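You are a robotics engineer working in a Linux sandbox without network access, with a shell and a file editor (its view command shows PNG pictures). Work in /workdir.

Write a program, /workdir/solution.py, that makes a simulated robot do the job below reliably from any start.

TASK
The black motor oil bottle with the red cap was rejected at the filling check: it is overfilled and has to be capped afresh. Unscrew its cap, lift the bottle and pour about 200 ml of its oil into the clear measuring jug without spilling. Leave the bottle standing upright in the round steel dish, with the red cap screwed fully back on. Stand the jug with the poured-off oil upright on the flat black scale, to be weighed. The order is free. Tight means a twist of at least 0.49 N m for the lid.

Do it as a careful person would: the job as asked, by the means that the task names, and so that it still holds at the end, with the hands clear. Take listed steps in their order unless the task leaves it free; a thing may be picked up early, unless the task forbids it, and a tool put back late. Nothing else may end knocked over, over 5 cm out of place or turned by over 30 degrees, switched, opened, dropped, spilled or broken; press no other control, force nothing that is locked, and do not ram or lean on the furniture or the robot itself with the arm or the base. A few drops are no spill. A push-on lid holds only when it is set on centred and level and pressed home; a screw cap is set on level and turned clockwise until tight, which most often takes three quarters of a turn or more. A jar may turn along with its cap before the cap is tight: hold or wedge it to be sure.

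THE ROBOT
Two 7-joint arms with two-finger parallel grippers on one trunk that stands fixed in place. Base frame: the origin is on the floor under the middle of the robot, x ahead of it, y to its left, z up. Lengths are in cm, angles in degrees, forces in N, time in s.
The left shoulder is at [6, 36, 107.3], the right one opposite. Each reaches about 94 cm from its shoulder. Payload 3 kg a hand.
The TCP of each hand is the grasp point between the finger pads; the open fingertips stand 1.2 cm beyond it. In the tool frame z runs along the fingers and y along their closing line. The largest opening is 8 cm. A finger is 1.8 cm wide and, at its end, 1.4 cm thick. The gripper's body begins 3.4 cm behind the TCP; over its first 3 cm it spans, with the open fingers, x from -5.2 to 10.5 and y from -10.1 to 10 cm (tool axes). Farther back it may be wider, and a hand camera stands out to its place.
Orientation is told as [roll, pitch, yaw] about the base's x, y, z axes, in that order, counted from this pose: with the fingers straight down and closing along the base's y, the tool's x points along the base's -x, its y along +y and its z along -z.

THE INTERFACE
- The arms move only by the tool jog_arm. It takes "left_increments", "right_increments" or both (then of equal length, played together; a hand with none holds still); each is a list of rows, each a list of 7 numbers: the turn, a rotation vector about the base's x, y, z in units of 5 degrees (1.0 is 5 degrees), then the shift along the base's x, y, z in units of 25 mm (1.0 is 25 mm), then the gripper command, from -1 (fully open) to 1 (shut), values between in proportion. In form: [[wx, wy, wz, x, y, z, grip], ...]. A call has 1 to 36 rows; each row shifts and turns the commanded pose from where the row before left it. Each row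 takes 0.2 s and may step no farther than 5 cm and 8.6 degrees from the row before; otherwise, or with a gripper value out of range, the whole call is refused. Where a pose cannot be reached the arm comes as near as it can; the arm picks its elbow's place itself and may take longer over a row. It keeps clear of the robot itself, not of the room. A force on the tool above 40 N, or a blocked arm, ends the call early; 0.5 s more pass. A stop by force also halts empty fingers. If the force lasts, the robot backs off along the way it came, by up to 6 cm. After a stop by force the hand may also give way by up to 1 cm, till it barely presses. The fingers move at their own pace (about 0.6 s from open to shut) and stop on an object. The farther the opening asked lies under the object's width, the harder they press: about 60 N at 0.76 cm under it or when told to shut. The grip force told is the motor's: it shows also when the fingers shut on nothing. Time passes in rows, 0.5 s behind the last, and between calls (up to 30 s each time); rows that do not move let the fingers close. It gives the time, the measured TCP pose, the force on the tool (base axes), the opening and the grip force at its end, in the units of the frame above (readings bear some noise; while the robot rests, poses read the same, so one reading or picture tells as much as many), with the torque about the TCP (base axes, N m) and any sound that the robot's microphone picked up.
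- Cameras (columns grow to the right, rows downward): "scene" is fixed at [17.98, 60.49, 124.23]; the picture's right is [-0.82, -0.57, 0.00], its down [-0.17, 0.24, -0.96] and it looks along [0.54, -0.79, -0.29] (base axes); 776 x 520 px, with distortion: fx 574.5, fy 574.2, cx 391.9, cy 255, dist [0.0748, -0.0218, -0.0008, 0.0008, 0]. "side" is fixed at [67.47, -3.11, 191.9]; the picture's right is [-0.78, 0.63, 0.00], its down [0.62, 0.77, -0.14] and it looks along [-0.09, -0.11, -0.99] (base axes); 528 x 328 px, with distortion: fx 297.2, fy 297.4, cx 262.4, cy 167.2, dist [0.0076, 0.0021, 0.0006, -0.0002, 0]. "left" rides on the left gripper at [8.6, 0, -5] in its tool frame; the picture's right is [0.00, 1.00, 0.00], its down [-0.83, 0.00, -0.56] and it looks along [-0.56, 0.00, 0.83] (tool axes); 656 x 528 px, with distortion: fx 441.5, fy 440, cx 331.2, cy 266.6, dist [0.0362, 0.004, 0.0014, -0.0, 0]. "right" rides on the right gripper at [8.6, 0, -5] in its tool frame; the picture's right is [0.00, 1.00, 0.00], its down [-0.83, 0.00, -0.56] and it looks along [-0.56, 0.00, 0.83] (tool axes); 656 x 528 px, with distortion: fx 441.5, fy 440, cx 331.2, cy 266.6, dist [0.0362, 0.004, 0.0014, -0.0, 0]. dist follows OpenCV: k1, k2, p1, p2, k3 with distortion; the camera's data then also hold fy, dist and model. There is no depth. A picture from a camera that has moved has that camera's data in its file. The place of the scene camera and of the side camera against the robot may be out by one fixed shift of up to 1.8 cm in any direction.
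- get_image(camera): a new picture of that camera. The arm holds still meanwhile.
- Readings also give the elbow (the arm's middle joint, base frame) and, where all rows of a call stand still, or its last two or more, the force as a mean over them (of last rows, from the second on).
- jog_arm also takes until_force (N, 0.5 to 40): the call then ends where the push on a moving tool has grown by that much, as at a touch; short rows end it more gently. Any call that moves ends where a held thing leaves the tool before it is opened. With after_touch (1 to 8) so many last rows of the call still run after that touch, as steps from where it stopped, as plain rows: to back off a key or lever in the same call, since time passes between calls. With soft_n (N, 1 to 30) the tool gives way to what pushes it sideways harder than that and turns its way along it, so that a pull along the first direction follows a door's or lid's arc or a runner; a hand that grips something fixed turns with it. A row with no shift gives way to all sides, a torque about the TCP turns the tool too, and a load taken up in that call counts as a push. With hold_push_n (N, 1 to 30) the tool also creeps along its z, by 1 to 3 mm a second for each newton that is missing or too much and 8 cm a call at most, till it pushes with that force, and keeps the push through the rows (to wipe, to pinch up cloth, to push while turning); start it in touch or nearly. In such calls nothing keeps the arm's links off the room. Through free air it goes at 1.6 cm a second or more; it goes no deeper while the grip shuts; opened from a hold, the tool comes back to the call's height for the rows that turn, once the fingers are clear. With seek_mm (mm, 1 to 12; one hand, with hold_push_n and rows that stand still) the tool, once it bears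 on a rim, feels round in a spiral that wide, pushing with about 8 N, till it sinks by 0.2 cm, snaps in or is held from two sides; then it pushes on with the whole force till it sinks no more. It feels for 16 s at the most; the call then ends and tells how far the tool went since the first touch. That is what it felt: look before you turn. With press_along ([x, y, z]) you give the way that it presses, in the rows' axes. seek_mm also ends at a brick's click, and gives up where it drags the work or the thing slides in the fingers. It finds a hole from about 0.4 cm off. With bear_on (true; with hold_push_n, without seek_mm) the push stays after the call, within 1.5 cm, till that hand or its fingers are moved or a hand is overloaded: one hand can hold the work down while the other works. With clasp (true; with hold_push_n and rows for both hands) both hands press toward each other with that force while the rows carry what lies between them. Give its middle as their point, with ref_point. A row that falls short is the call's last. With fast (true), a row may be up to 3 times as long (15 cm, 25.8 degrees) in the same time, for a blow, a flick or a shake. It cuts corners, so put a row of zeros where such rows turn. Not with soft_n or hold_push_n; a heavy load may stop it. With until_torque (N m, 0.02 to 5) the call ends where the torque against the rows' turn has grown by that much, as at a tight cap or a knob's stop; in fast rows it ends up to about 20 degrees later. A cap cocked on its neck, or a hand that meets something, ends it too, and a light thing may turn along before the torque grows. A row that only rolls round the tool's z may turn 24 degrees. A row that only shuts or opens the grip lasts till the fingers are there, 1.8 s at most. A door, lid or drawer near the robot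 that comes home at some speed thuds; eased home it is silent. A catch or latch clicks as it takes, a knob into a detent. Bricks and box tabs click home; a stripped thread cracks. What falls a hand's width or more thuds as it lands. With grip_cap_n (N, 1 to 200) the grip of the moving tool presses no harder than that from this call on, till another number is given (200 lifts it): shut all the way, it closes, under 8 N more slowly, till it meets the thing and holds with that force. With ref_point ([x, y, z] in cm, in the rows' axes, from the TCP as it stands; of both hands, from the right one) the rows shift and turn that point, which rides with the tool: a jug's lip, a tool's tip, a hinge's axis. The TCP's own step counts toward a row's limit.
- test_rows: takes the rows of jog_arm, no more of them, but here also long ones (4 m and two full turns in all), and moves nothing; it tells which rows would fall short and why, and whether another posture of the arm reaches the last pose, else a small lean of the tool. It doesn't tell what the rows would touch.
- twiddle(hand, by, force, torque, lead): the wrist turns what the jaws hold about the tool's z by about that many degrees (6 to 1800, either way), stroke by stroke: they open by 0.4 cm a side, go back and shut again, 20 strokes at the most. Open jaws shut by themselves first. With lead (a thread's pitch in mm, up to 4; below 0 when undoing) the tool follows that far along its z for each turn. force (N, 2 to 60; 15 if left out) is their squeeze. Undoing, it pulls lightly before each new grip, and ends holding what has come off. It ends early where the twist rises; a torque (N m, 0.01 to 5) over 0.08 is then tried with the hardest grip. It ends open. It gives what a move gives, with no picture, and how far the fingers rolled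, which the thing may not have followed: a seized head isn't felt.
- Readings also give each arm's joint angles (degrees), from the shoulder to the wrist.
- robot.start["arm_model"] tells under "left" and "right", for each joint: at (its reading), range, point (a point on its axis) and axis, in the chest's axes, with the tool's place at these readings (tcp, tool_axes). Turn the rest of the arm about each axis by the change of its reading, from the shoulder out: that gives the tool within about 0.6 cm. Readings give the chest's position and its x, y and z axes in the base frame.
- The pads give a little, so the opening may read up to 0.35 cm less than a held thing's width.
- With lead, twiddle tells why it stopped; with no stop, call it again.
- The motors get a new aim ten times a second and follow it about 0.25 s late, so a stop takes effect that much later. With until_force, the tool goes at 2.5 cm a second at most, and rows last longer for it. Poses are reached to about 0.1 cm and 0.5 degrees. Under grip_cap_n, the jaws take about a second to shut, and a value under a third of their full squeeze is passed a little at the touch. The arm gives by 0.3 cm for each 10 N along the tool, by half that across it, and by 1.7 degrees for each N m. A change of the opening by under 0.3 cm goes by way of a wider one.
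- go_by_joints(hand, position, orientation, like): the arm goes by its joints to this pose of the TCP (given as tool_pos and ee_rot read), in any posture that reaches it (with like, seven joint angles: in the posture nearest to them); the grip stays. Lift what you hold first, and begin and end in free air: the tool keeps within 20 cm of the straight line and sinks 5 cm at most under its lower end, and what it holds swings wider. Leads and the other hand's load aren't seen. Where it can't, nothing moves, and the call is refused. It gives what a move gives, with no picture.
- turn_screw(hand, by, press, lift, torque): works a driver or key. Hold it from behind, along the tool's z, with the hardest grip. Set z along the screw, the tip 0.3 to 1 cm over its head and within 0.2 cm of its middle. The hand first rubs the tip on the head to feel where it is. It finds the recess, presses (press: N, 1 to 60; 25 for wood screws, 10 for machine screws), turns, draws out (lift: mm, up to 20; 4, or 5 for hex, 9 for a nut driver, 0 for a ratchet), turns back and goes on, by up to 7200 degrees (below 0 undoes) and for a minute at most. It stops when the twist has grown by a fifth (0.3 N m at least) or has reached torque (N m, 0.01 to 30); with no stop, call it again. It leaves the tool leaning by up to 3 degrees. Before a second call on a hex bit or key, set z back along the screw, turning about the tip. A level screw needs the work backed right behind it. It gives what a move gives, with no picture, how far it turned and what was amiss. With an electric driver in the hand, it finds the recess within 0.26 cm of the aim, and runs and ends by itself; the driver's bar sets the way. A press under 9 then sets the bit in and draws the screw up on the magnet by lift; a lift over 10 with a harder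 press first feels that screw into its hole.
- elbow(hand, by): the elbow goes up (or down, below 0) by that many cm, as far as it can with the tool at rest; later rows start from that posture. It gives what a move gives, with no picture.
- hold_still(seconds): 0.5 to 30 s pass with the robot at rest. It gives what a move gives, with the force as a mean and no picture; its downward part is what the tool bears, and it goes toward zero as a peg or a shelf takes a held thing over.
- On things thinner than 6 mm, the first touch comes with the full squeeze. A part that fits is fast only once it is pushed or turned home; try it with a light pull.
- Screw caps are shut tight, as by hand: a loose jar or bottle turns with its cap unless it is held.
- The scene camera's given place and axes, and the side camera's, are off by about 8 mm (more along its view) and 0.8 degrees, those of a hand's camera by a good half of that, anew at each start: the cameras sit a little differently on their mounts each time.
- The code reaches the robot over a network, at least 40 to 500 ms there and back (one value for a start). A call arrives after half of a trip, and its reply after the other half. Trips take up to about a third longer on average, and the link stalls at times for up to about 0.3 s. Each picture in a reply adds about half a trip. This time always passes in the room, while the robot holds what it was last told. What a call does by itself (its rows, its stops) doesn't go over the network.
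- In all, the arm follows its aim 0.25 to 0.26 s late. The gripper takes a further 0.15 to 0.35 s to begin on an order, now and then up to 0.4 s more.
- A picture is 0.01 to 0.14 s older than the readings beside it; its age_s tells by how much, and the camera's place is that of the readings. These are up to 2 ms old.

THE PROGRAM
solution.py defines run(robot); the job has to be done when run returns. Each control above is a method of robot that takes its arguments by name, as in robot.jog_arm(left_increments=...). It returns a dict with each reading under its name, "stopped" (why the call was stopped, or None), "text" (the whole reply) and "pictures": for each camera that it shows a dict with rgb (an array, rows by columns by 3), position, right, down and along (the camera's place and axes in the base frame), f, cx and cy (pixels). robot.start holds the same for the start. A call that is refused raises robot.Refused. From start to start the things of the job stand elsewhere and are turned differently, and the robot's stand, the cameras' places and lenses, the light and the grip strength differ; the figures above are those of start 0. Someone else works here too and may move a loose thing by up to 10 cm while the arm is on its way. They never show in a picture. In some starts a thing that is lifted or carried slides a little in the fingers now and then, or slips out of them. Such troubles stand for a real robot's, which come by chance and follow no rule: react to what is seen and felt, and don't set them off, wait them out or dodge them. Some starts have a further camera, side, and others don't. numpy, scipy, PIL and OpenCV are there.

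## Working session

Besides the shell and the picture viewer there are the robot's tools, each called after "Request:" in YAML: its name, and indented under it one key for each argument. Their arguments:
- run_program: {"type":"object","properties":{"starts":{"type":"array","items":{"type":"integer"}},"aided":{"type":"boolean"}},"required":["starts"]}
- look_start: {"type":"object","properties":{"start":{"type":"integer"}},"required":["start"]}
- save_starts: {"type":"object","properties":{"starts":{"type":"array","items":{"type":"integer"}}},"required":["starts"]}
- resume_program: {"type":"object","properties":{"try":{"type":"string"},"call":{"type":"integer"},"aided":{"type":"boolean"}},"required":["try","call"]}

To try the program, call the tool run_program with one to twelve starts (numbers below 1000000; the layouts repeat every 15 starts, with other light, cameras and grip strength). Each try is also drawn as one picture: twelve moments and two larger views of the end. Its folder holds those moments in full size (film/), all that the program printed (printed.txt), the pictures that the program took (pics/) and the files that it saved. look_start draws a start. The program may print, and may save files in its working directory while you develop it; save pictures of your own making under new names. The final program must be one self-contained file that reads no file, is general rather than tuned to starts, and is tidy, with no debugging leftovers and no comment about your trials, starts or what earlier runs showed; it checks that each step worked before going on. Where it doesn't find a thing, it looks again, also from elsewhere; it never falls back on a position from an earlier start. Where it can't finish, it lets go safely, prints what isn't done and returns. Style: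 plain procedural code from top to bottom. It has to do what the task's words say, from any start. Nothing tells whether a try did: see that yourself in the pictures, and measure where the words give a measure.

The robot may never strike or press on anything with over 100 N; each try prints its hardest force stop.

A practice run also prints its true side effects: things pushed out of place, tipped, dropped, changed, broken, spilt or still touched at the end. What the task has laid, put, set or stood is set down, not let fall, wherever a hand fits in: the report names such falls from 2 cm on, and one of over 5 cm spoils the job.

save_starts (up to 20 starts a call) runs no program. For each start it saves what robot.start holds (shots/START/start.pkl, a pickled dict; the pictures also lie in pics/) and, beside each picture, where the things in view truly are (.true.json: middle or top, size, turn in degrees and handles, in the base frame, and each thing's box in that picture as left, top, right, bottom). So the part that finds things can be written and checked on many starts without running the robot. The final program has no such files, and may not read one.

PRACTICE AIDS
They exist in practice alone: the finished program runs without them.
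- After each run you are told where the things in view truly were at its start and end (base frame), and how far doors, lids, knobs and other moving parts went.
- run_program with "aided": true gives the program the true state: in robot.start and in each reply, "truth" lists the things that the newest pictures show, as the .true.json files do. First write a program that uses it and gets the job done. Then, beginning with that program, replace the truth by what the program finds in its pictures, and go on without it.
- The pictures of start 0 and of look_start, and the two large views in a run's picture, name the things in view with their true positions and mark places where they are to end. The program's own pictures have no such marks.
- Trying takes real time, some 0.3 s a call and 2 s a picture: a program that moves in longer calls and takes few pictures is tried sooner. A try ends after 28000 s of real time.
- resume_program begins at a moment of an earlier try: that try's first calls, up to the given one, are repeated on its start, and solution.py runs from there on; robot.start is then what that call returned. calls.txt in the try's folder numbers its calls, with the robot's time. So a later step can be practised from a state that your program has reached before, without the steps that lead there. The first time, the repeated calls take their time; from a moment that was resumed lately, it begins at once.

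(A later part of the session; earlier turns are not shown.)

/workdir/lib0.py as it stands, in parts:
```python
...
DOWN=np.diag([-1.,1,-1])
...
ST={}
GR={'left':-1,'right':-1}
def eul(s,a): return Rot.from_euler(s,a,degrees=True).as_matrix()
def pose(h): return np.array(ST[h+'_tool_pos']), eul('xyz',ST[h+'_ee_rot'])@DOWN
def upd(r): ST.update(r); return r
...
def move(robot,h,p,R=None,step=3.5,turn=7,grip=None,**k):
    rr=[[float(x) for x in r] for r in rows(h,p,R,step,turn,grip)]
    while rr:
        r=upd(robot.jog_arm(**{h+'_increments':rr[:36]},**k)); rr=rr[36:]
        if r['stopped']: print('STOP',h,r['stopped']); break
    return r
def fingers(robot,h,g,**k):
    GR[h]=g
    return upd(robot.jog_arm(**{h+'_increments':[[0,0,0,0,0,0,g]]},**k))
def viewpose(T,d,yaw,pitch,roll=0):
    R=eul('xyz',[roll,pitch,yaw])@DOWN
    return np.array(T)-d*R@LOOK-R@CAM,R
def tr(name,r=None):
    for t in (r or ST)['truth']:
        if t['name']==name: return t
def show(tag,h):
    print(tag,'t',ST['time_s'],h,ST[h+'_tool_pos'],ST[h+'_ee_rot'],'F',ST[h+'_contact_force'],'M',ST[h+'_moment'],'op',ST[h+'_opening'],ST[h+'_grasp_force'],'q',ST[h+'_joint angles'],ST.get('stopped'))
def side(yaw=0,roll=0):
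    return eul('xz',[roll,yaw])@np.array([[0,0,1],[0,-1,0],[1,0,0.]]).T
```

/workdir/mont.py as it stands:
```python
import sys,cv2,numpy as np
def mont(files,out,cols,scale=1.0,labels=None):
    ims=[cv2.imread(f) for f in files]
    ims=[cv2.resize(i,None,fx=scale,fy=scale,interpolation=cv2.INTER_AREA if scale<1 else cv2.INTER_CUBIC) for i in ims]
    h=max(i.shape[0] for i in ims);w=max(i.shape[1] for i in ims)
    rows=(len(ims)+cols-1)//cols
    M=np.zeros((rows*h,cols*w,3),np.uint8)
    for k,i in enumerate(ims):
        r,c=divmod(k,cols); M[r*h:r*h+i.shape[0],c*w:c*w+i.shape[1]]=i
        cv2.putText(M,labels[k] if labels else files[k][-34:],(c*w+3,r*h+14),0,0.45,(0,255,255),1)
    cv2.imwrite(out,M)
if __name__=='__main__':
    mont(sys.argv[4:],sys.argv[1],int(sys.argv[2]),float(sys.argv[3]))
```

View /workdir/v/a.png

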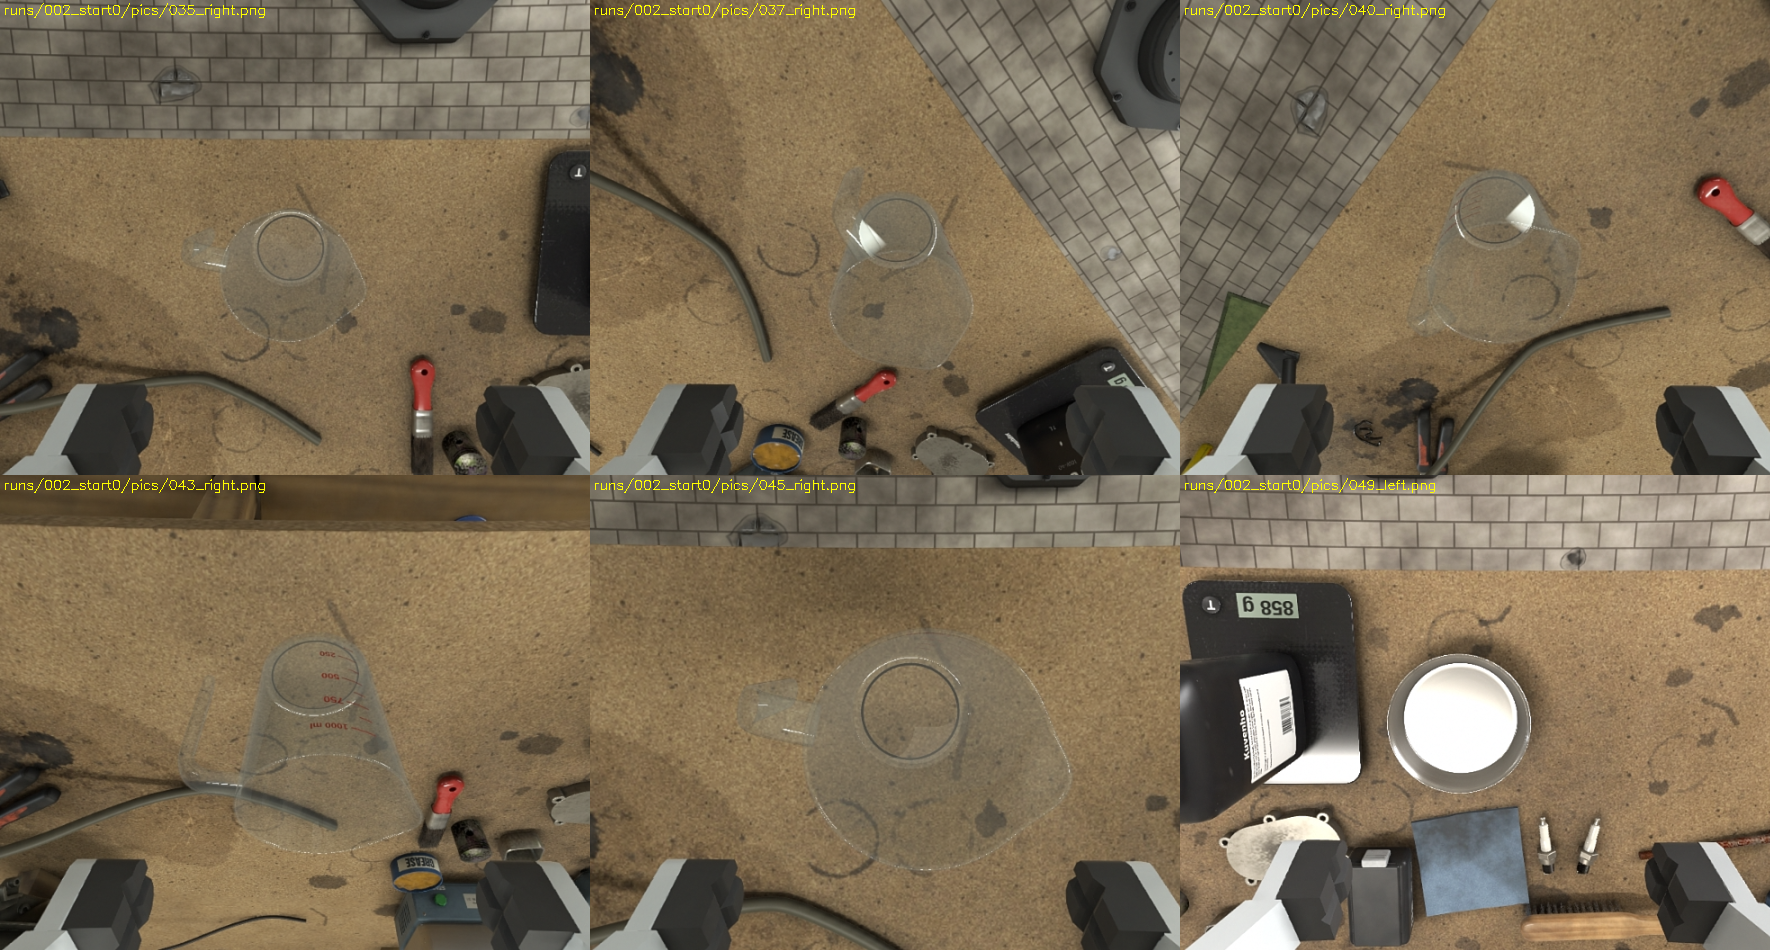

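View /workdir/v/b.png

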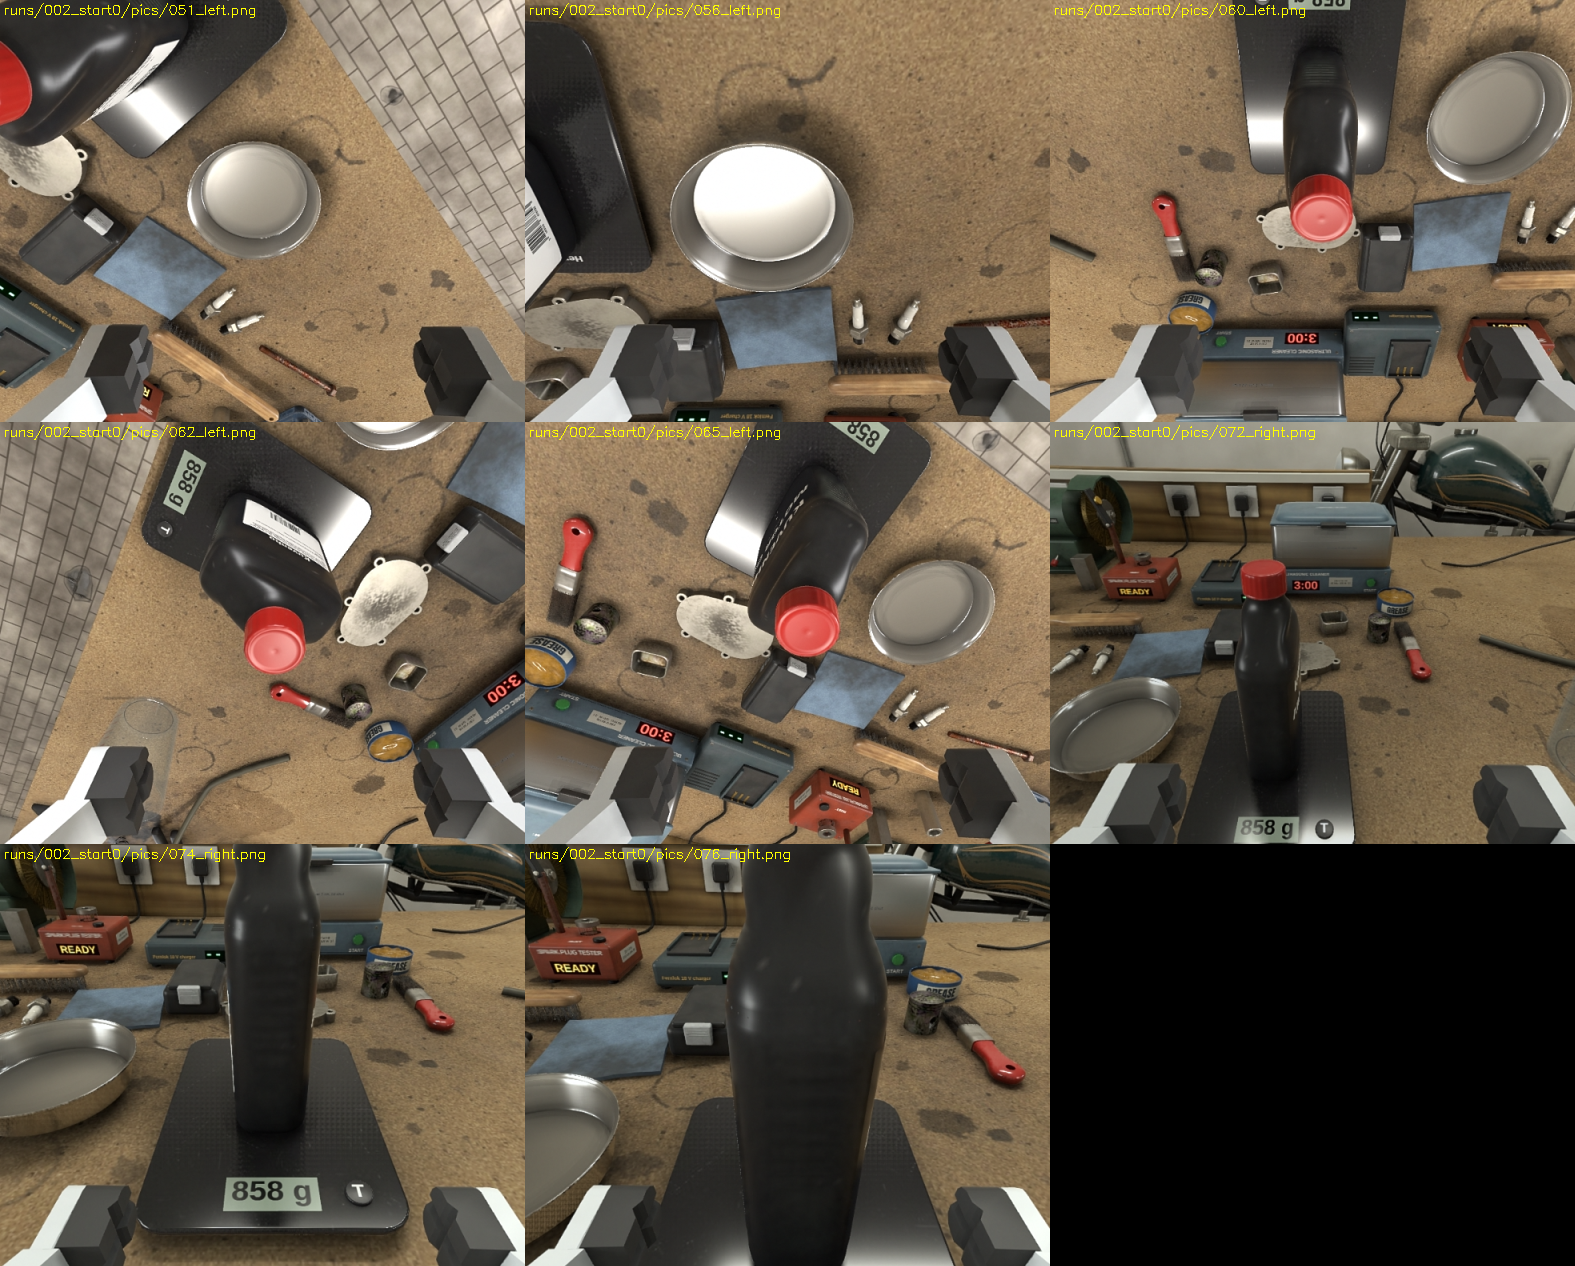

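```bash
cd /workdir
cat > e2.py <<'E'
def look(robot,c):
    r=upd(robot.get_image(camera=c))
    for t in r['truth']:
        if t['name'] in('lid','motor oil bottle','measuring jug'): print('   T',{k:v for k,v in t.items() if k not in('box','size')})
    return r
def weigh(robot,h,s):
    r=upd(robot.hold_still(seconds=s)); return np.array(r[h+'_mean force'])
def txt(r):
    print('   >>',[l for l in r['text'].split('\n') if not l.startswith(('left_','right_','chest','time'))])
def run(robot):
    upd(robot.start)
    T={t['name']:t for t in robot.start['truth']}
    jug=np.array(T['measuring jug']['centre']); cap=np.array(T['lid']['centre'])
    move(robot,'left',[58,22,118],DOWN)
    r=upd(robot.go_by_joints(hand='right',position=[cap[0]-24,cap[1]-5,108],orientation=[0,90,180],like=[64,26,-14,131,-125,71,-15]))
    g=np.array([cap[0]-2.9,cap[1],91.8])
    move(robot,'right',g-[8,0,0],side()); move(robot,'right',g-[8,0,0],side()); show('pre','right')
    r=move(robot,'right',g,side(),step=1.5,until_force=5); show('in','right'); txt(r)
    r=fingers(robot,'right',1); show('grip','right'); txt(r); look(robot,'right')
    move(robot,'right',g+[0,0,2],side(),step=1); show('lift','right'); print(weigh(robot,'right',5)); show('lift','right'); look(robot,'left')
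    r=upd(robot.jog_arm(right_increments=[[0,0,0,0,0,0,1]]*2)); show('null','right')
    r=upd(robot.jog_arm(right_increments=[[0,0,0,0,0,0,1]]*2)); show('null','right')
    g=g+[-2,2,0]
    move(robot,'right',g+[0,0,2],side(),step=1); show('shift','right')
    r=move(robot,'right',g-[0,0,1],side(),step=0.25,until_force=7); show('down','right'); txt(r); print(weigh(robot,'right',2))
    look(robot,'left')
    cap=np.array(tr('lid')['centre'])
    move(robot,'left',cap+[0,0,5],DOWN,grip=-0.5); move(robot,'left',cap+[0,0,5],DOWN); look(robot,'left')
    r=move(robot,'left',cap+[0,0,0.2],DOWN,step=1,until_force=5); show('at cap','left'); txt(r)
    r=fingers(robot,'left',1); show('capgrip','left'); show('capgrip','right'); look(robot,'left')
    for k in range(5):
        r=upd(robot.twiddle(hand='left',by=-360,force=40,torque=2,lead=-3)); show('tw','left'); show('tw','right'); txt(r); look(robot,'left')
        if ST['left_grasp_force']>5: break
E
cat lib0.py e2.py > solution.py
```

```text
(no output)
```

Request:
run_program:
  starts: [0]
  aided: true

```text
start 0: the program ran to its end; ended at 68 s after 24 calls; force stops 0; side effects: oil bottle is still touched; oil bottle/cap is still touched; picture: runs/003_start0/film.png
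truly, at the start (base frame, cm): motor oil bottle middle [72.0, 0.0, 92.9], turned 0.0 degrees; measuring jug middle [70.4, -39.4, 87.2], turned -102.0 degrees; parts dish top [73.5, 19.6, 81.4], turned 114.0 degrees; parts scale pan top [71.8, 0.0, 81.8], turned -90.0 degrees; lid middle [72.0, 0.0, 103.3], turned 0.0 degrees; steel parts dish middle [73.5, 19.6, 82.1], turned 114.0 degrees; parts scale middle [70.0, 0.0, 80.9], turned -90.0 degrees; parts scale tare button middle [61.4, -5.5, 81.9], slid to -0.0 (shut 0.0, open 0.2)
truly, at the end (base frame, cm): motor oil bottle middle [70.1, 2.0, 93.0], turned 0.0 degrees; measuring jug middle [70.4, -39.4, 87.2], turned -102.0 degrees; parts dish top [73.5, 19.6, 81.4], turned 114.0 degrees; parts scale pan top [71.8, 0.0, 81.8], turned -90.0 degrees; lid middle [70.1, 1.9, 104.3], turned -86.0 degrees; parts scale middle [70.0, 0.0, 80.9], turned -90.0 degrees; parts scale tare button middle [61.4, -5.5, 81.9], slid to -0.0 (shut 0.0, open 0.2); steel parts dish middle [73.5, 19.6, 82.1], turned 114.0 degrees; gearbox cover middle [89.7, -1.1, 80.7], turned -86.0 degrees; battery pack latch middle [89.5, 10.0, 83.1], turned to -0.0 degrees (shut 0.0, open 14.0); battery pack middle [95.0, 10.0, 82.2], turned -90.0 degrees; blue rag middle [91.6, 20.8, 80.3], its own corners [[84.4, 26.4, 80.3], [86.4, 13.6, 80.3], [99.0, 15.2, 80.5], [97.1, 28.0, 80.4]], 100% lying open; grease brush middle [93.0, -21.0, 80.8], turned 2.0 degrees; piston middle [97.0, -16.0, 82.3], turned -70.0 degrees; carburettor float bowl middle [100.0, -8.0, 81.3], turned -78.0 degrees; new spark plug middle [89.0, 29.7, 81.0], turned -82.0 degrees
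truly, parts that move: parts scale tare button slides from 0 (shut) to 2 (open) mm: -0 at the start, -0 to -0 on the way, -0 at the end; battery pack latch turns from 0 (shut) to 14 (open) degrees: -0 at the start, -0 to -0 on the way, -0 at the end
0, 93.0], 'yaw': 0.0, 'tilt': 0, 'foot_top_z': [81.8, 104.1]}
   T {'name': 'measuring jug', 'centre': [70.4, -39.4, 87.2], 'yaw': -102.0, 'tilt': 0, 'foot_top_z': [80.0, 94.5], 'handles': [[68.7, -47.3, 88.0]]}
   T {'name': 'lid', 'centre': [70.1, 1.9, 103.4], 'yaw': 0.0, 'tilt': 0, 'foot_top_z': [102.2, 104.5]}
   T {'name': 'motor oil bottle', 'centre': [70.1, 2.0, 93.0], 'yaw': 0.0, 'tilt': 0, 'foot_top_z': [81.8, 104.1]}
   T {'name': 'measuring jug', 'centre': [70.4, -39.4, 87.2], 'yaw': -102.0, 'tilt': 0, 'foot_top_z': [80.0, 94.5], 'handles': [[68.7, -47.3, 88.0]]}
   T {'name': 'lid', 'centre': [70.1, 1.9, 103.4], 'yaw': 0.0, 'tilt': 0, 'foot_top_z': [102.2, 104.5]}
at cap t 34.2 left [70.28, 1.78, 103.52] [0.0, 0.0, 0.0] F [0.6, -1.1, 0.0] M [0.05, 0.03, -0.02] op 5.98 0.1 q [20.7, 35.6, 10.4, 72.9, -6.4, 72.1, 31.2] None
   >> ["left joints allow a turn about the tool's z of: [250.0, -90.0]"]
capgrip t 35.9 left [70.29, 1.81, 103.54] [0.1, -0.1, 0.0] F [0.8, 0.7, 0.3] M [-0.03, 0.0, -0.01] op 3.82 60.0 q [20.7, 35.5, 10.4, 73.0, -6.4, 72.0, 31.2] None
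capgrip t 35.9 right [67.11, 1.92, 91.91] [-133.8, 89.8, 46.1] F [0.0, -0.6, -4.0] M [-0.03, 0.14, -0.03] op 5.6 60.0 q [45.7, 36.7, -5.6, 110.4, -132.7, 63.9, -20.9] None
   T {'name': 'motor oil bottle', 'centre': [70.1, 1.9, 93.0], 'yaw': 0.0, 'tilt': 1, 'foot_top_z': [81.8, 104.1]}
   T {'name': 'measuring jug', 'centre': [70.4, -39.4, 87.2], 'yaw': -102.0, 'tilt': 0, 'foot_top_z': [80.0, 94.5], 'handles': [[68.7, -47.3, 88.0]]}
   T {'name': 'lid', 'centre': [70.1, 1.8, 103.4], 'yaw': 0.0, 'tilt': 1, 'foot_top_z': [102.2, 104.5]}
tw t 67.6 left [70.1, 1.96, 104.61] [0.0, -0.4, 93.2] F [-1.3, -0.3, 0.0] M [-0.03, 0.02, -0.02] op 3.88 35.4 q [34.1, 34.8, -8.6, 72.4, 4.7, 73.4, 118.9] it has come off its thread and is still held
tw t 67.6 right [67.1, 1.99, 91.92] [-141.8, 90.0, 38.1] F [-0.2, 0.6, -7.1] M [-0.01, 0.39, 0.0] op 5.6 60.1 q [45.7, 36.7, -5.6, 110.3, -132.7, 63.8, -21.2] it has come off its thread and is still held
   >> ['fingers rolled: -251.0', 'strokes: 3', 'stopped: it has come off its thread and is still held']
   T {'name': 'motor oil bottle', 'centre': [70.1, 2.0, 93.0], 'yaw': 0.0, 'tilt': 1, 'foot_top_z': [81.8, 104.2]}
   T {'name': 'measuring jug', 'centre': [70.4, -39.4, 87.2], 'yaw': -102.0, 'tilt': 0, 'foot_top_z': [80.0, 94.5], 'handles': [[68.7, -47.3, 88.0]]}
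   T {'name': 'lid', 'centre': [70.1, 1.9, 104.3], 'yaw': -86.0, 'tilt': 1, 'foot_top_z': [103.1, 105.4]}
```

```bash
cd /workdir; grep -v "measuring jug" runs/003_start0/printed.txt | head -24 | cut -c1-260; cat runs/003_start0/calls.txt | tail -8; ls runs/003_start0/pics | grep png;  python3 mont.py v/a.png 3 0.8 $(ls runs/003_start0/pics/*.png | tail -6)
```

```text
pre t 7.7 right [61.06, -0.08, 91.71] [-37.8, 89.8, 142.7] F [0.2, 0.1, 0.6] M [0.01, -0.02, 0.04] op 7.97 0.0 q [48.5, 29.9, -4.9, 123.1, -132.2, 69.0, -17.8] None
in t 11.5 right [69.01, -0.05, 91.9] [-23.4, 89.8, 156.5] F [-0.2, 1.1, 0.0] M [0.0, 0.0, 0.02] op 7.97 0.1 q [43.9, 37.0, -6.8, 109.6, -135.1, 61.8, -19.7] None
   >> ["right joints allow a turn about the tool's z of: [170.0, -230.0]"]
grip t 13.2 right [69.0, -0.06, 91.88] [96.5, 89.6, -83.6] F [-0.1, 0.8, -0.5] M [-0.06, -0.02, 0.03] op 5.6 59.7 q [44.0, 37.1, -6.9, 109.6, -135.2, 62.1, -20.1] None
   >> ["right joints allow a turn about the tool's z of: [170.0, -230.0]"]
   T {'name': 'motor oil bottle', 'centre': [72.0, 0.0, 92.9], 'yaw': 0.0, 'tilt': 0, 'foot_top_z': [81.8, 104.1]}
   T {'name': 'lid', 'centre': [72.0, 0.0, 103.3], 'yaw': 0.0, 'tilt': 0, 'foot_top_z': [102.2, 104.4]}
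lift t 14.3 right [69.23, -0.03, 93.65] [-7.2, 89.6, 172.8] F [1.0, 0.2, -7.7] M [0.04, 0.2, 0.01] op 5.6 59.4 q [43.7, 35.0, -6.9, 109.9, -135.0, 60.3, -21.0] None
[ 0.06  0.01 -8.36]
lift t 19.9 right [69.25, -0.01, 93.73] [-9.8, 89.7, 170.1] F [-0.2, 0.2, -7.8] M [0.0, 0.25, 0.03] op 5.6 60.8 q [43.8, 35.0, -7.0, 109.9, -135.0, 60.4, -21.0] None
   T {'name': 'motor oil bottle', 'centre': [72.2, 0.0, 94.8], 'yaw': 0.0, 'tilt': 1, 'foot_top_z': [83.6, 106.0]}
   T {'name': 'lid', 'centre': [72.3, -0.1, 105.2], 'yaw': 0.0, 'tilt': 1, 'foot_top_z': [104.0, 106.3]}
null t 21.0 right [69.25, -0.01, 93.73] [-9.7, 89.7, 170.2] F [-0.1, -0.3, -8.1] M [-0.01, 0.27, 0.01] op 5.6 60.2 q [43.8, 35.0, -7.0, 109.9, -135.0, 60.4, -21.0] None
null t 21.9 right [69.25, -0.01, 93.73] [-9.6, 89.7, 170.4] F [-0.3, 0.2, -8.3] M [-0.01, 0.25, -0.02] op 5.6 59.7 q [43.8, 35.0, -7.0, 109.9, -135.0, 60.4, -21.0] None
shift t 23.1 right [67.0, 2.07, 93.67] [-149.4, 89.7, 30.5] F [-0.2, -0.7, -9.4] M [-0.01, 0.28, -0.02] op 5.6 60.2 q [45.9, 34.5, -5.7, 111.2, -132.4, 63.2, -22.1] None
STOP right stopped in row 11 (right hand): the force on the tool changed by as much as was asked; the commanded pose now lies on the row's line, as far along as the tool got
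down t 26.0 right [67.2, 1.98, 91.91] [-142.3, 89.9, 37.7] F [0.9, 0.3, -4.2] M [-0.06, 0.15, 0.0] op 5.6 59.8 q [45.7, 36.9, -5.6, 110.1, -132.8, 63.8, -21.0] stopped in row 11 (right hand): the force on the tool changed by as much as was asked; the commanded
   >> ["right joints allow a turn about the tool's z of: [170.0, -210.0]", "stopped in row 11 (right hand): the force on the tool changed by as much as was asked; the commanded pose now lies on the row's line, as far along as the tool got"]
[ 0.44  0.28 -4.7 ]
   T {'name': 'motor oil bottle', 'centre': [70.1, 2.0, 93.0], 'yaw': 0.0, 'tilt': 0, 'foot_top_z': [81.8, 104.1]}
   T {'name': 'lid', 'centre': [70.1, 1.9, 103.4], 'yaw': 0.0, 'tilt': 0, 'foot_top_z': [102.2, 104.5]}
   T {'name': 'motor oil bottle', 'centre': [70.1, 2.0, 93.0], 'yaw': 0.0, 'tilt': 0, 'foot_top_z': [81.8, 104.1]}
   T {'name': 'lid', 'centre': [70.1, 1.9, 103.4], 'yaw': 0.0, 'tilt': 0, 'foot_top_z': [102.2, 104.5]}
at cap t 34.2 left [70.28, 1.78, 103.52] [0.0, 0.0, 0.0] F [0.6, -1.1, 0.0] M [0.05, 0.03, -0.02] op 5.98 0.1 q [20.7, 35.6, 10.4, 72.9, -6.4, 72.1, 31.2] None
17 30.9 s jog_arm
18 31.6 s jog_arm
19 31.7 s get_image
20 34.2 s jog_arm
21 35.9 s jog_arm
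22 36.0 s get_image
23 67.6 s twiddle
24 67.7 s get_image
000_left.png
000_right.png
000_scene.png
000_side.png
009_right.png
013_left.png
020_left.png
024_left.png
027_left.png
030_left.png
```

View /workdir/runs/003_start0/film.png

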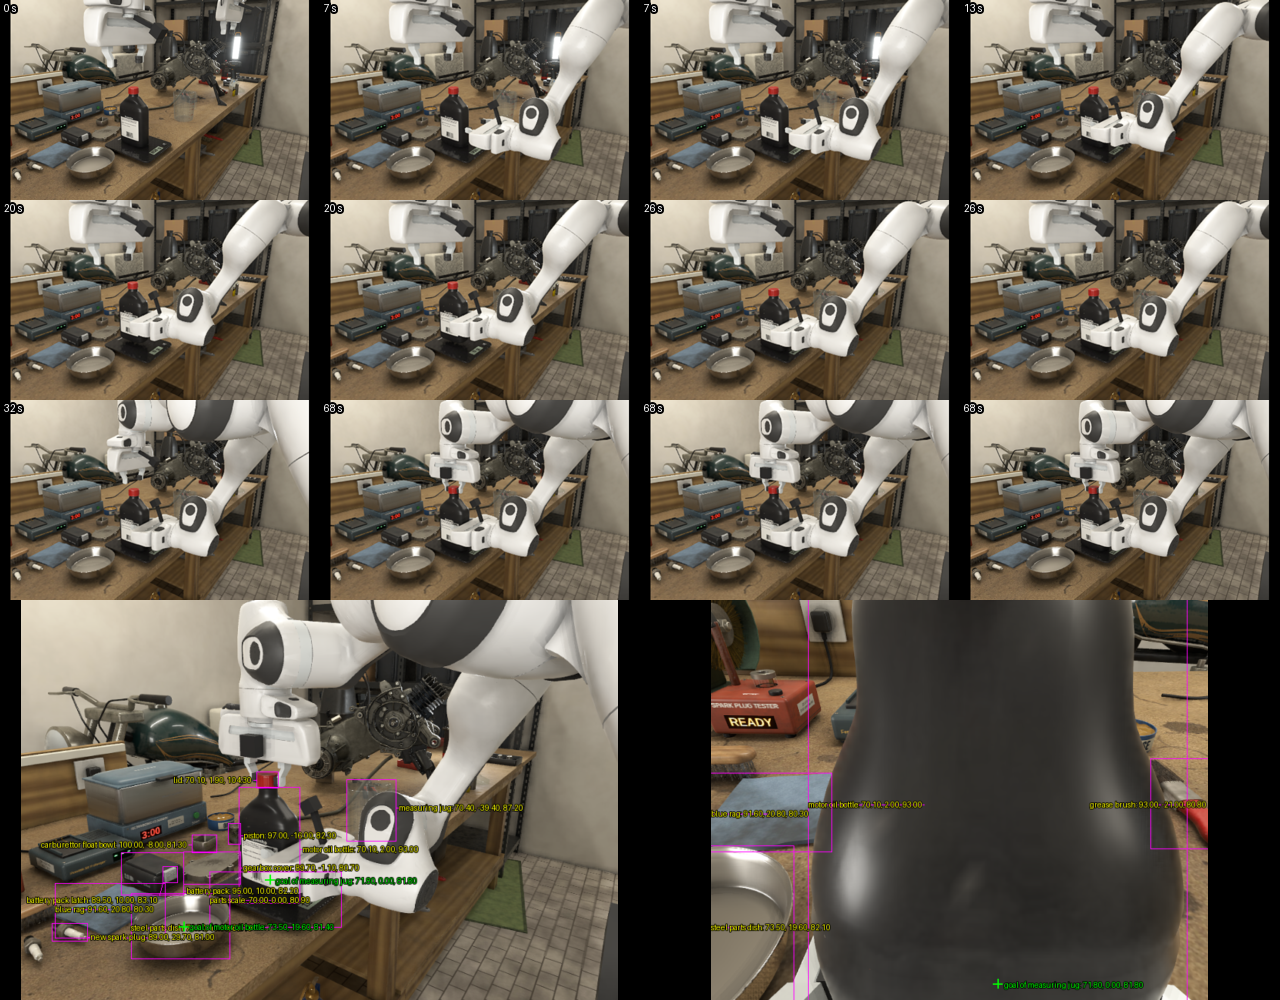

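View /workdir/v/a.png

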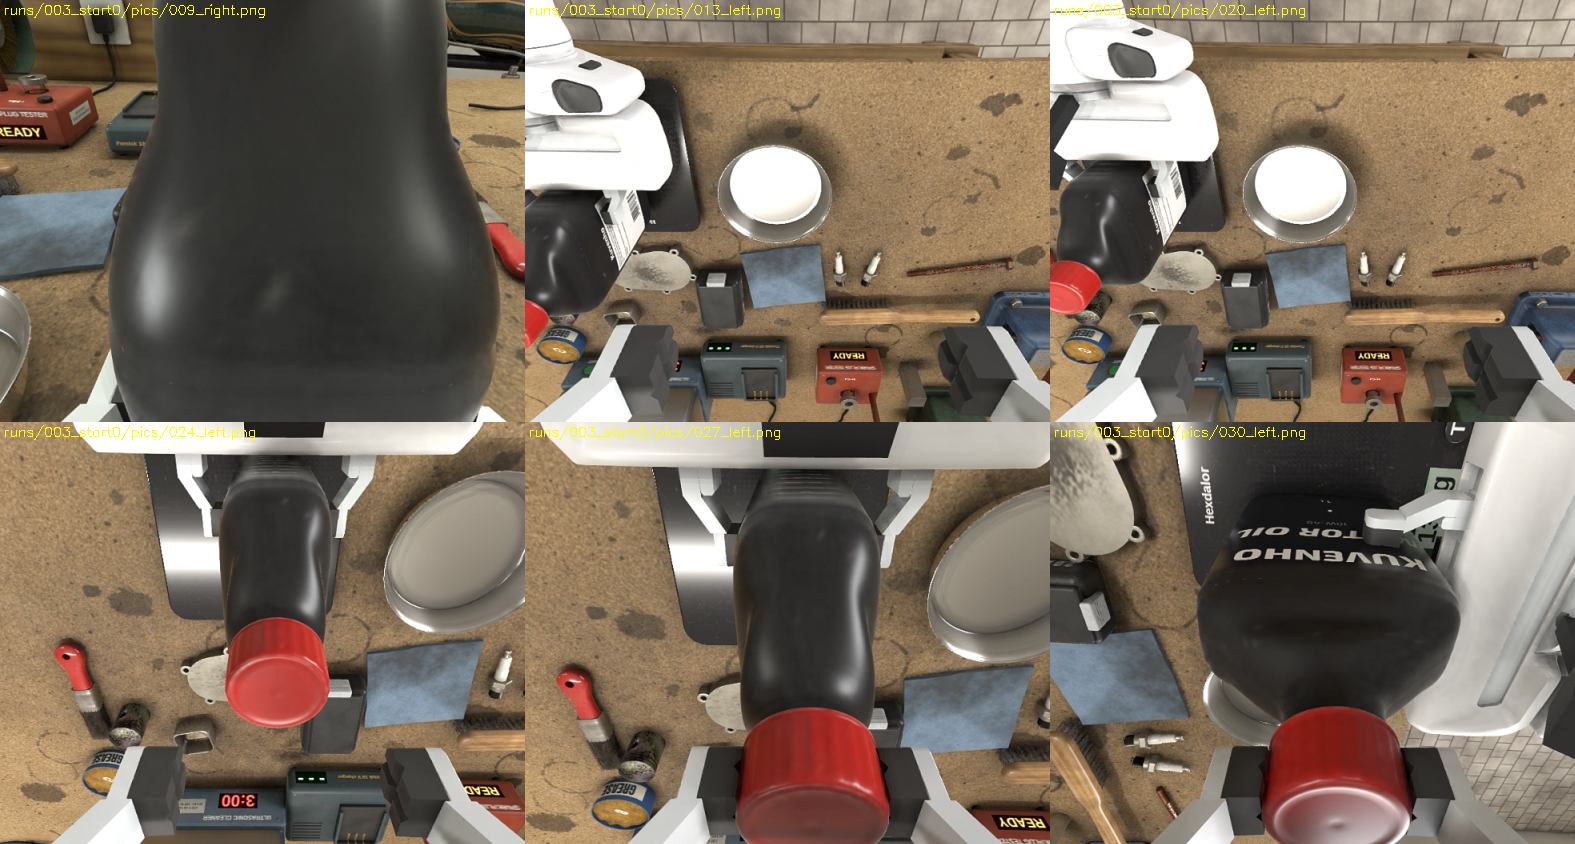

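```bash
cd /workdir
cat > e3.py <<'E'
def look(robot,c):
    r=upd(robot.get_image(camera=c))
    for t in r['truth']:
        if t['name'] in('motor oil bottle','measuring jug'): print('   T',{k:v for k,v in t.items() if k not in('box','size','handles','foot_top_z')})
    return r
def weigh(robot,h,s):
    r=upd(robot.hold_still(seconds=s)); return np.array(r[h+'_mean force'])
def txt(r):
    print('   >>',[l for l in r['text'].split('\n') if not l.startswith(('left_','right_','chest','time','right joints','left joints'))])
LIP=np.array([12.2,1.6,2.95])
def pourpose(jug,yaw,th):
    R=side(yaw,th); d=side(yaw)[:,1]
    t=np.radians(th); h=1.5+(4.0+1.3*np.cos(t))/np.tan(t)+1.3*np.sin(t)
    return np.array([jug[0],jug[1],94.5+h])-2*d-R@LIP,R
def run(robot):
    upd(robot.start); GR['left']=1; GR['right']=1
    p,R=pose('left'); print('cap off at',p,ST['left_ee_rot'])
    move(robot,'left',p+[0,0,3],R,step=1); look(robot,'left')
    move(robot,'left',p+[-6,3,7],DOWN); look(robot,'left')
    move(robot,'left',[50,5,118],eul('z',-60)@eul('y',-10)@DOWN); 
    jug=np.array([70.4,-39.4]); yaw=-26
    g,R=pose('right')
    move(robot,'right',g+[0,0,4],side(),step=1); print('W',weigh(robot,'right',20))
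    p,R=pourpose(jug,yaw,35)
    move(robot,'right',[g[0],g[1]-5,p[2]],side(),step=1.5)
    r=move(robot,'right',p,R,step=1.5,turn=3); show('35','right'); txt(r);  print('W',weigh(robot,'right',20))
    move(robot,'left',*viewpose([70.4,-39.4,88],42,-100,-12)); show('view','left')
    look(robot,'left'); look(robot,'scene')
    for th in [45,50,54,57,60,63,66,69,72,74,76]:
        r=move(robot,'right',*pourpose(jug,yaw,th),step=0.5,turn=1); txt(r)
        upd(robot.get_image(camera='left'))
        w1=weigh(robot,'right',4); w2=weigh(robot,'right',8); show(str(th),'right'); print('W',th,w1,w2)
        look(robot,'left')
        if w2[2]>-6.6: break
    r=move(robot,'right',*pourpose(jug,yaw,55),step=1,turn=4)
    r=move(robot,'right',*pourpose(jug,yaw,35),step=1,turn=4); print('W',weigh(robot,'right',20)); look(robot,'left')
E
cat lib0.py e3.py > solution.py
```

```text
(no output)
```

Request:
resume_program:
  try: "runs/003_start0"
  call: 24
  aided: true

```text
start 0: the program ran to its end; ended at 314 s after 72 calls; force stops 0; side effects: oil bottle is still touched; oil bottle/cap is still touched; picture: runs/004_start0/film.png
truly, at the start (base frame, cm): motor oil bottle middle [72.0, 0.0, 92.9], turned 0.0 degrees; measuring jug middle [70.4, -39.4, 87.2], turned -102.0 degrees; parts dish top [73.5, 19.6, 81.4], turned 114.0 degrees; parts scale pan top [71.8, 0.0, 81.8], turned -90.0 degrees; lid middle [72.0, 0.0, 103.3], turned 0.0 degrees; steel parts dish middle [73.5, 19.6, 82.1], turned 114.0 degrees; parts scale middle [70.0, 0.0, 80.9], turned -90.0 degrees; parts scale tare button middle [61.4, -5.5, 81.9], slid to -0.0 (shut 0.0, open 0.2)
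truly, at the end (base frame, cm): motor oil bottle middle [74.7, -30.7, 95.6], turned -25.0 degrees; measuring jug middle [70.3, -41.0, 87.2], turned -106.0 degrees; parts dish top [73.5, 19.6, 81.4], turned 114.0 degrees; parts scale pan top [71.8, 0.0, 81.8], turned -90.0 degrees; lid middle [67.2, -12.1, 114.9], turned 92.0 degrees; grease brush middle [93.0, -21.0, 80.8], turned 2.0 degrees; parts scale tare button middle [61.4, -5.5, 81.9], slid to -0.0 (shut 0.0, open 0.2); piston middle [97.0, -16.0, 82.3], turned -70.0 degrees; parts scale middle [70.0, 0.0, 80.9], turned -90.0 degrees; grey hose middle [88.4, -55.8, 84.4]; gearbox cover middle [89.7, -1.1, 80.7], turned -86.0 degrees; carburettor float bowl middle [100.0, -8.0, 81.3], turned -78.0 degrees; open tin of grease middle [108.0, -21.0, 81.5], turned -90.0 degrees; ultrasonic cleaner start button middle [112.8, -16.5, 83.6], slid to -0.0 (shut 0.0, open 0.3); battery pack latch middle [89.5, 10.0, 83.1], turned to -0.0 degrees (shut 0.0, open 14.0)
truly, parts that move: parts scale tare button slides from 0 (shut) to 2 (open) mm: -0 at the start, -0 to -0 on the way, -0 at the end; battery pack latch turns from 0 (shut) to 14 (open) degrees: -0 at the start, -0 to -0 on the way, -0 at the end; ultrasonic cleaner start button slides from 0 (shut) to 3 (open) mm: -0 at the start, -0 to -0 on the way, -0 at the end
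8, 0.0] op 5.62 59.8 q [26.2, 28.6, -8.0, 118.3, -128.3, 64.8, 40.1] None
W 63 [-0.02 -0.04 -8.4 ] [-0.06 -0.01 -8.41]
   T {'name': 'motor oil bottle', 'centre': [75.9, -28.0, 96.0], 'yaw': -26.0, 'tilt': 63}
   T {'name': 'measuring jug', 'centre': [70.3, -41.0, 87.2], 'yaw': -106.0, 'tilt': 0}
   >> []
66 t 230.9 right [73.75, -25.67, 95.73] [-89.9, 23.9, 63.9] F [0.3, 0.5, -8.9] M [-0.04, 0.29, -0.01] op 5.62 59.5 q [25.9, 28.4, -7.6, 118.1, -128.2, 64.7, 42.8] None
W 66 [ 0.    0.05 -8.42] [-0.07  0.02 -8.37]
   T {'name': 'motor oil bottle', 'centre': [76.0, -27.9, 96.2], 'yaw': -26.0, 'tilt': 66}
   T {'name': 'measuring jug', 'centre': [70.3, -41.0, 87.2], 'yaw': -106.0, 'tilt': 0}
   >> []
69 t 245.5 right [73.84, -25.55, 96.01] [-90.1, 21.1, 64.3] F [0.6, 0.1, -7.9] M [-0.04, 0.28, 0.01] op 5.62 60.3 q [25.6, 28.2, -7.4, 118.1, -128.9, 64.5, 45.6] None
W 69 [ 0.01  0.03 -8.29] [ 0.13 -0.03 -8.4 ]
   T {'name': 'motor oil bottle', 'centre': [76.1, -27.8, 96.4], 'yaw': -26.0, 'tilt': 69}
   T {'name': 'measuring jug', 'centre': [70.3, -41.0, 87.2], 'yaw': -106.0, 'tilt': 0}
   >> []
72 t 260.2 right [74.03, -25.46, 96.43] [-90.0, 18.0, 63.8] F [0.4, 0.2, -7.8] M [-0.02, 0.33, 0.01] op 5.62 60.1 q [25.3, 27.9, -6.9, 117.7, -128.1, 64.4, 47.8] None
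W 72 [-0.04  0.02 -8.35] [-0.05 -0.12 -8.42]
   T {'name': 'motor oil bottle', 'centre': [76.3, -27.7, 96.8], 'yaw': -26.0, 'tilt': 72}
   T {'name': 'measuring jug', 'centre': [70.3, -41.0, 87.2], 'yaw': -106.0, 'tilt': 0}
   >> []
74 t 274.8 right [73.94, -25.43, 96.66] [-90.2, 15.8, 63.8] F [-0.3, -0.4, -8.4] M [-0.05, 0.3, 0.01] op 5.62 60.0 q [25.2, 27.6, -6.7, 118.0, -128.2, 64.7, 49.9] None
W 74 [-0.03  0.01 -8.37] [ 0.04  0.07 -8.36]
   T {'name': 'motor oil bottle', 'centre': [76.2, -27.7, 97.0], 'yaw': -26.0, 'tilt': 74}
   T {'name': 'measuring jug', 'centre': [70.3, -41.0, 87.2], 'yaw': -106.0, 'tilt': 0}
   >> []
76 t 289.4 right [73.91, -25.36, 96.98] [-89.9, 14.0, 64.3] F [-1.0, 0.8, -9.1] M [-0.02, 0.3, 0.0] op 5.62 59.4 q [24.9, 27.0, -6.5, 118.2, -128.5, 64.0, 51.4] None
W 76 [-0.03 -0.04 -8.43] [-0.01  0.03 -8.49]
   T {'name': 'motor oil bottle', 'centre': [76.2, -27.6, 97.2], 'yaw': -26.0, 'tilt': 76}
   T {'name': 'measuring jug', 'centre': [70.3, -41.0, 87.2], 'yaw': -106.0, 'tilt': 0}
W [ 0.03  0.01 -8.29]
   T {'name': 'motor oil bottle', 'centre': [74.7, -30.7, 95.6], 'yaw': -25.0, 'tilt': 35}
   T {'name': 'measuring jug', 'centre': [70.3, -41.0, 87.2], 'yaw': -106.0, 'tilt': 0}
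```

```bash
cd /workdir; head -30 runs/004_start0/printed.txt | cut -c1-230; L=($(ls runs/004_start0/pics/*.png)); echo ${#L[@]} ${L[@]##*/};  python3 mont.py v/a.png 3 0.8 ${L[@]:4:4} ${L[@]: -2}
```

```text
cap off at [ 70.1    1.97 104.59] [0.0, -0.4, 93.2]
   T {'name': 'motor oil bottle', 'centre': [70.1, 2.0, 93.0], 'yaw': 0.0, 'tilt': 1}
   T {'name': 'measuring jug', 'centre': [70.4, -39.4, 87.2], 'yaw': -102.0, 'tilt': 0}
   T {'name': 'motor oil bottle', 'centre': [70.1, 2.0, 93.0], 'yaw': 0.0, 'tilt': 1}
   T {'name': 'measuring jug', 'centre': [70.4, -39.4, 87.2], 'yaw': -102.0, 'tilt': 0}
W [-0.03  0.05 -8.41]
35 t 102.5 right [72.61, -28.72, 94.99] [-90.3, 55.0, 63.9] F [-1.5, 0.0, -7.7] M [0.03, 0.29, -0.01] op 5.62 60.0 q [28.1, 27.5, -12.6, 121.7, -131.3, 64.0, 16.2] None
   >> []
W [ 0.04 -0.02 -8.35]
view t 125.6 left [67.18, -12.09, 115.18] [-0.1, -11.3, -88.5] F [-0.5, -0.4, 0.7] M [0.0, 0.02, -0.01] op 3.81 55.7 q [32.2, 51.8, 11.0, 29.9, 0.1, 91.6, -50.0] None
   T {'name': 'motor oil bottle', 'centre': [75.1, -30.6, 95.9], 'yaw': -26.0, 'tilt': 35}
   T {'name': 'measuring jug', 'centre': [70.3, -41.0, 87.2], 'yaw': -106.0, 'tilt': 0}
   T {'name': 'motor oil bottle', 'centre': [75.1, -30.6, 95.9], 'yaw': -26.0, 'tilt': 35}
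   T {'name': 'measuring jug', 'centre': [70.3, -41.0, 87.2], 'yaw': -106.0, 'tilt': 0}
   >> []
45 t 141.9 right [72.67, -27.44, 94.29] [-89.9, 45.1, 64.2] F [0.6, 0.6, -8.2] M [-0.02, 0.28, -0.02] op 5.62 60.2 q [27.7, 28.7, -10.7, 120.7, -130.0, 64.9, 25.3] None
W 45 [ 0.   -0.07 -8.4 ] [ 0.02 -0.05 -8.36]
   T {'name': 'motor oil bottle', 'centre': [75.0, -29.4, 95.1], 'yaw': -26.0, 'tilt': 45}
   T {'name': 'measuring jug', 'centre': [70.3, -41.0, 87.2], 'yaw': -106.0, 'tilt': 0}
   >> []
50 t 157.1 right [73.18, -26.96, 94.39] [-89.9, 40.0, 63.7] F [0.5, 0.2, -8.6] M [0.0, 0.26, 0.04] op 5.62 59.6 q [27.2, 29.3, -9.9, 119.3, -129.0, 64.9, 29.2] None
W 50 [-0.02  0.08 -8.42] [-0.02  0.05 -8.33]
   T {'name': 'motor oil bottle', 'centre': [75.5, -29.0, 95.1], 'yaw': -27.0, 'tilt': 50}
   T {'name': 'measuring jug', 'centre': [70.3, -41.0, 87.2], 'yaw': -106.0, 'tilt': 0}
   >> []
54 t 172.0 right [73.45, -26.56, 94.64] [-90.1, 36.0, 64.1] F [0.2, -1.3, -7.6] M [-0.05, 0.29, 0.05] op 5.62 59.9 q [26.8, 29.3, -9.3, 118.9, -129.5, 64.9, 33.0] None
W 54 [-0.08 -0.04 -8.37] [ 0.06  0.02 -8.23]
   T {'name': 'motor oil bottle', 'centre': [75.8, -28.7, 95.3], 'yaw': -26.0, 'tilt': 54}
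   T {'name': 'measuring jug', 'centre': [70.3, -41.0, 87.2], 'yaw': -106.0, 'tilt': 0}
   >> []
28 031_left.png 033_left.png 035_left.png 047_left.png 048_scene.png 050_left.png 055_left.png 057_left.png 061_left.png 063_left.png 067_left.png 069_left.png 073_left.png 075_left.png 079_left.png 081_left.png 085_left.png 087_left.png 091_left.png 093_left.png 097_left.png 099_left.png 103_left.png 105_left.png 109_left.png 111_left.png 115_left.png 120_left.png
```

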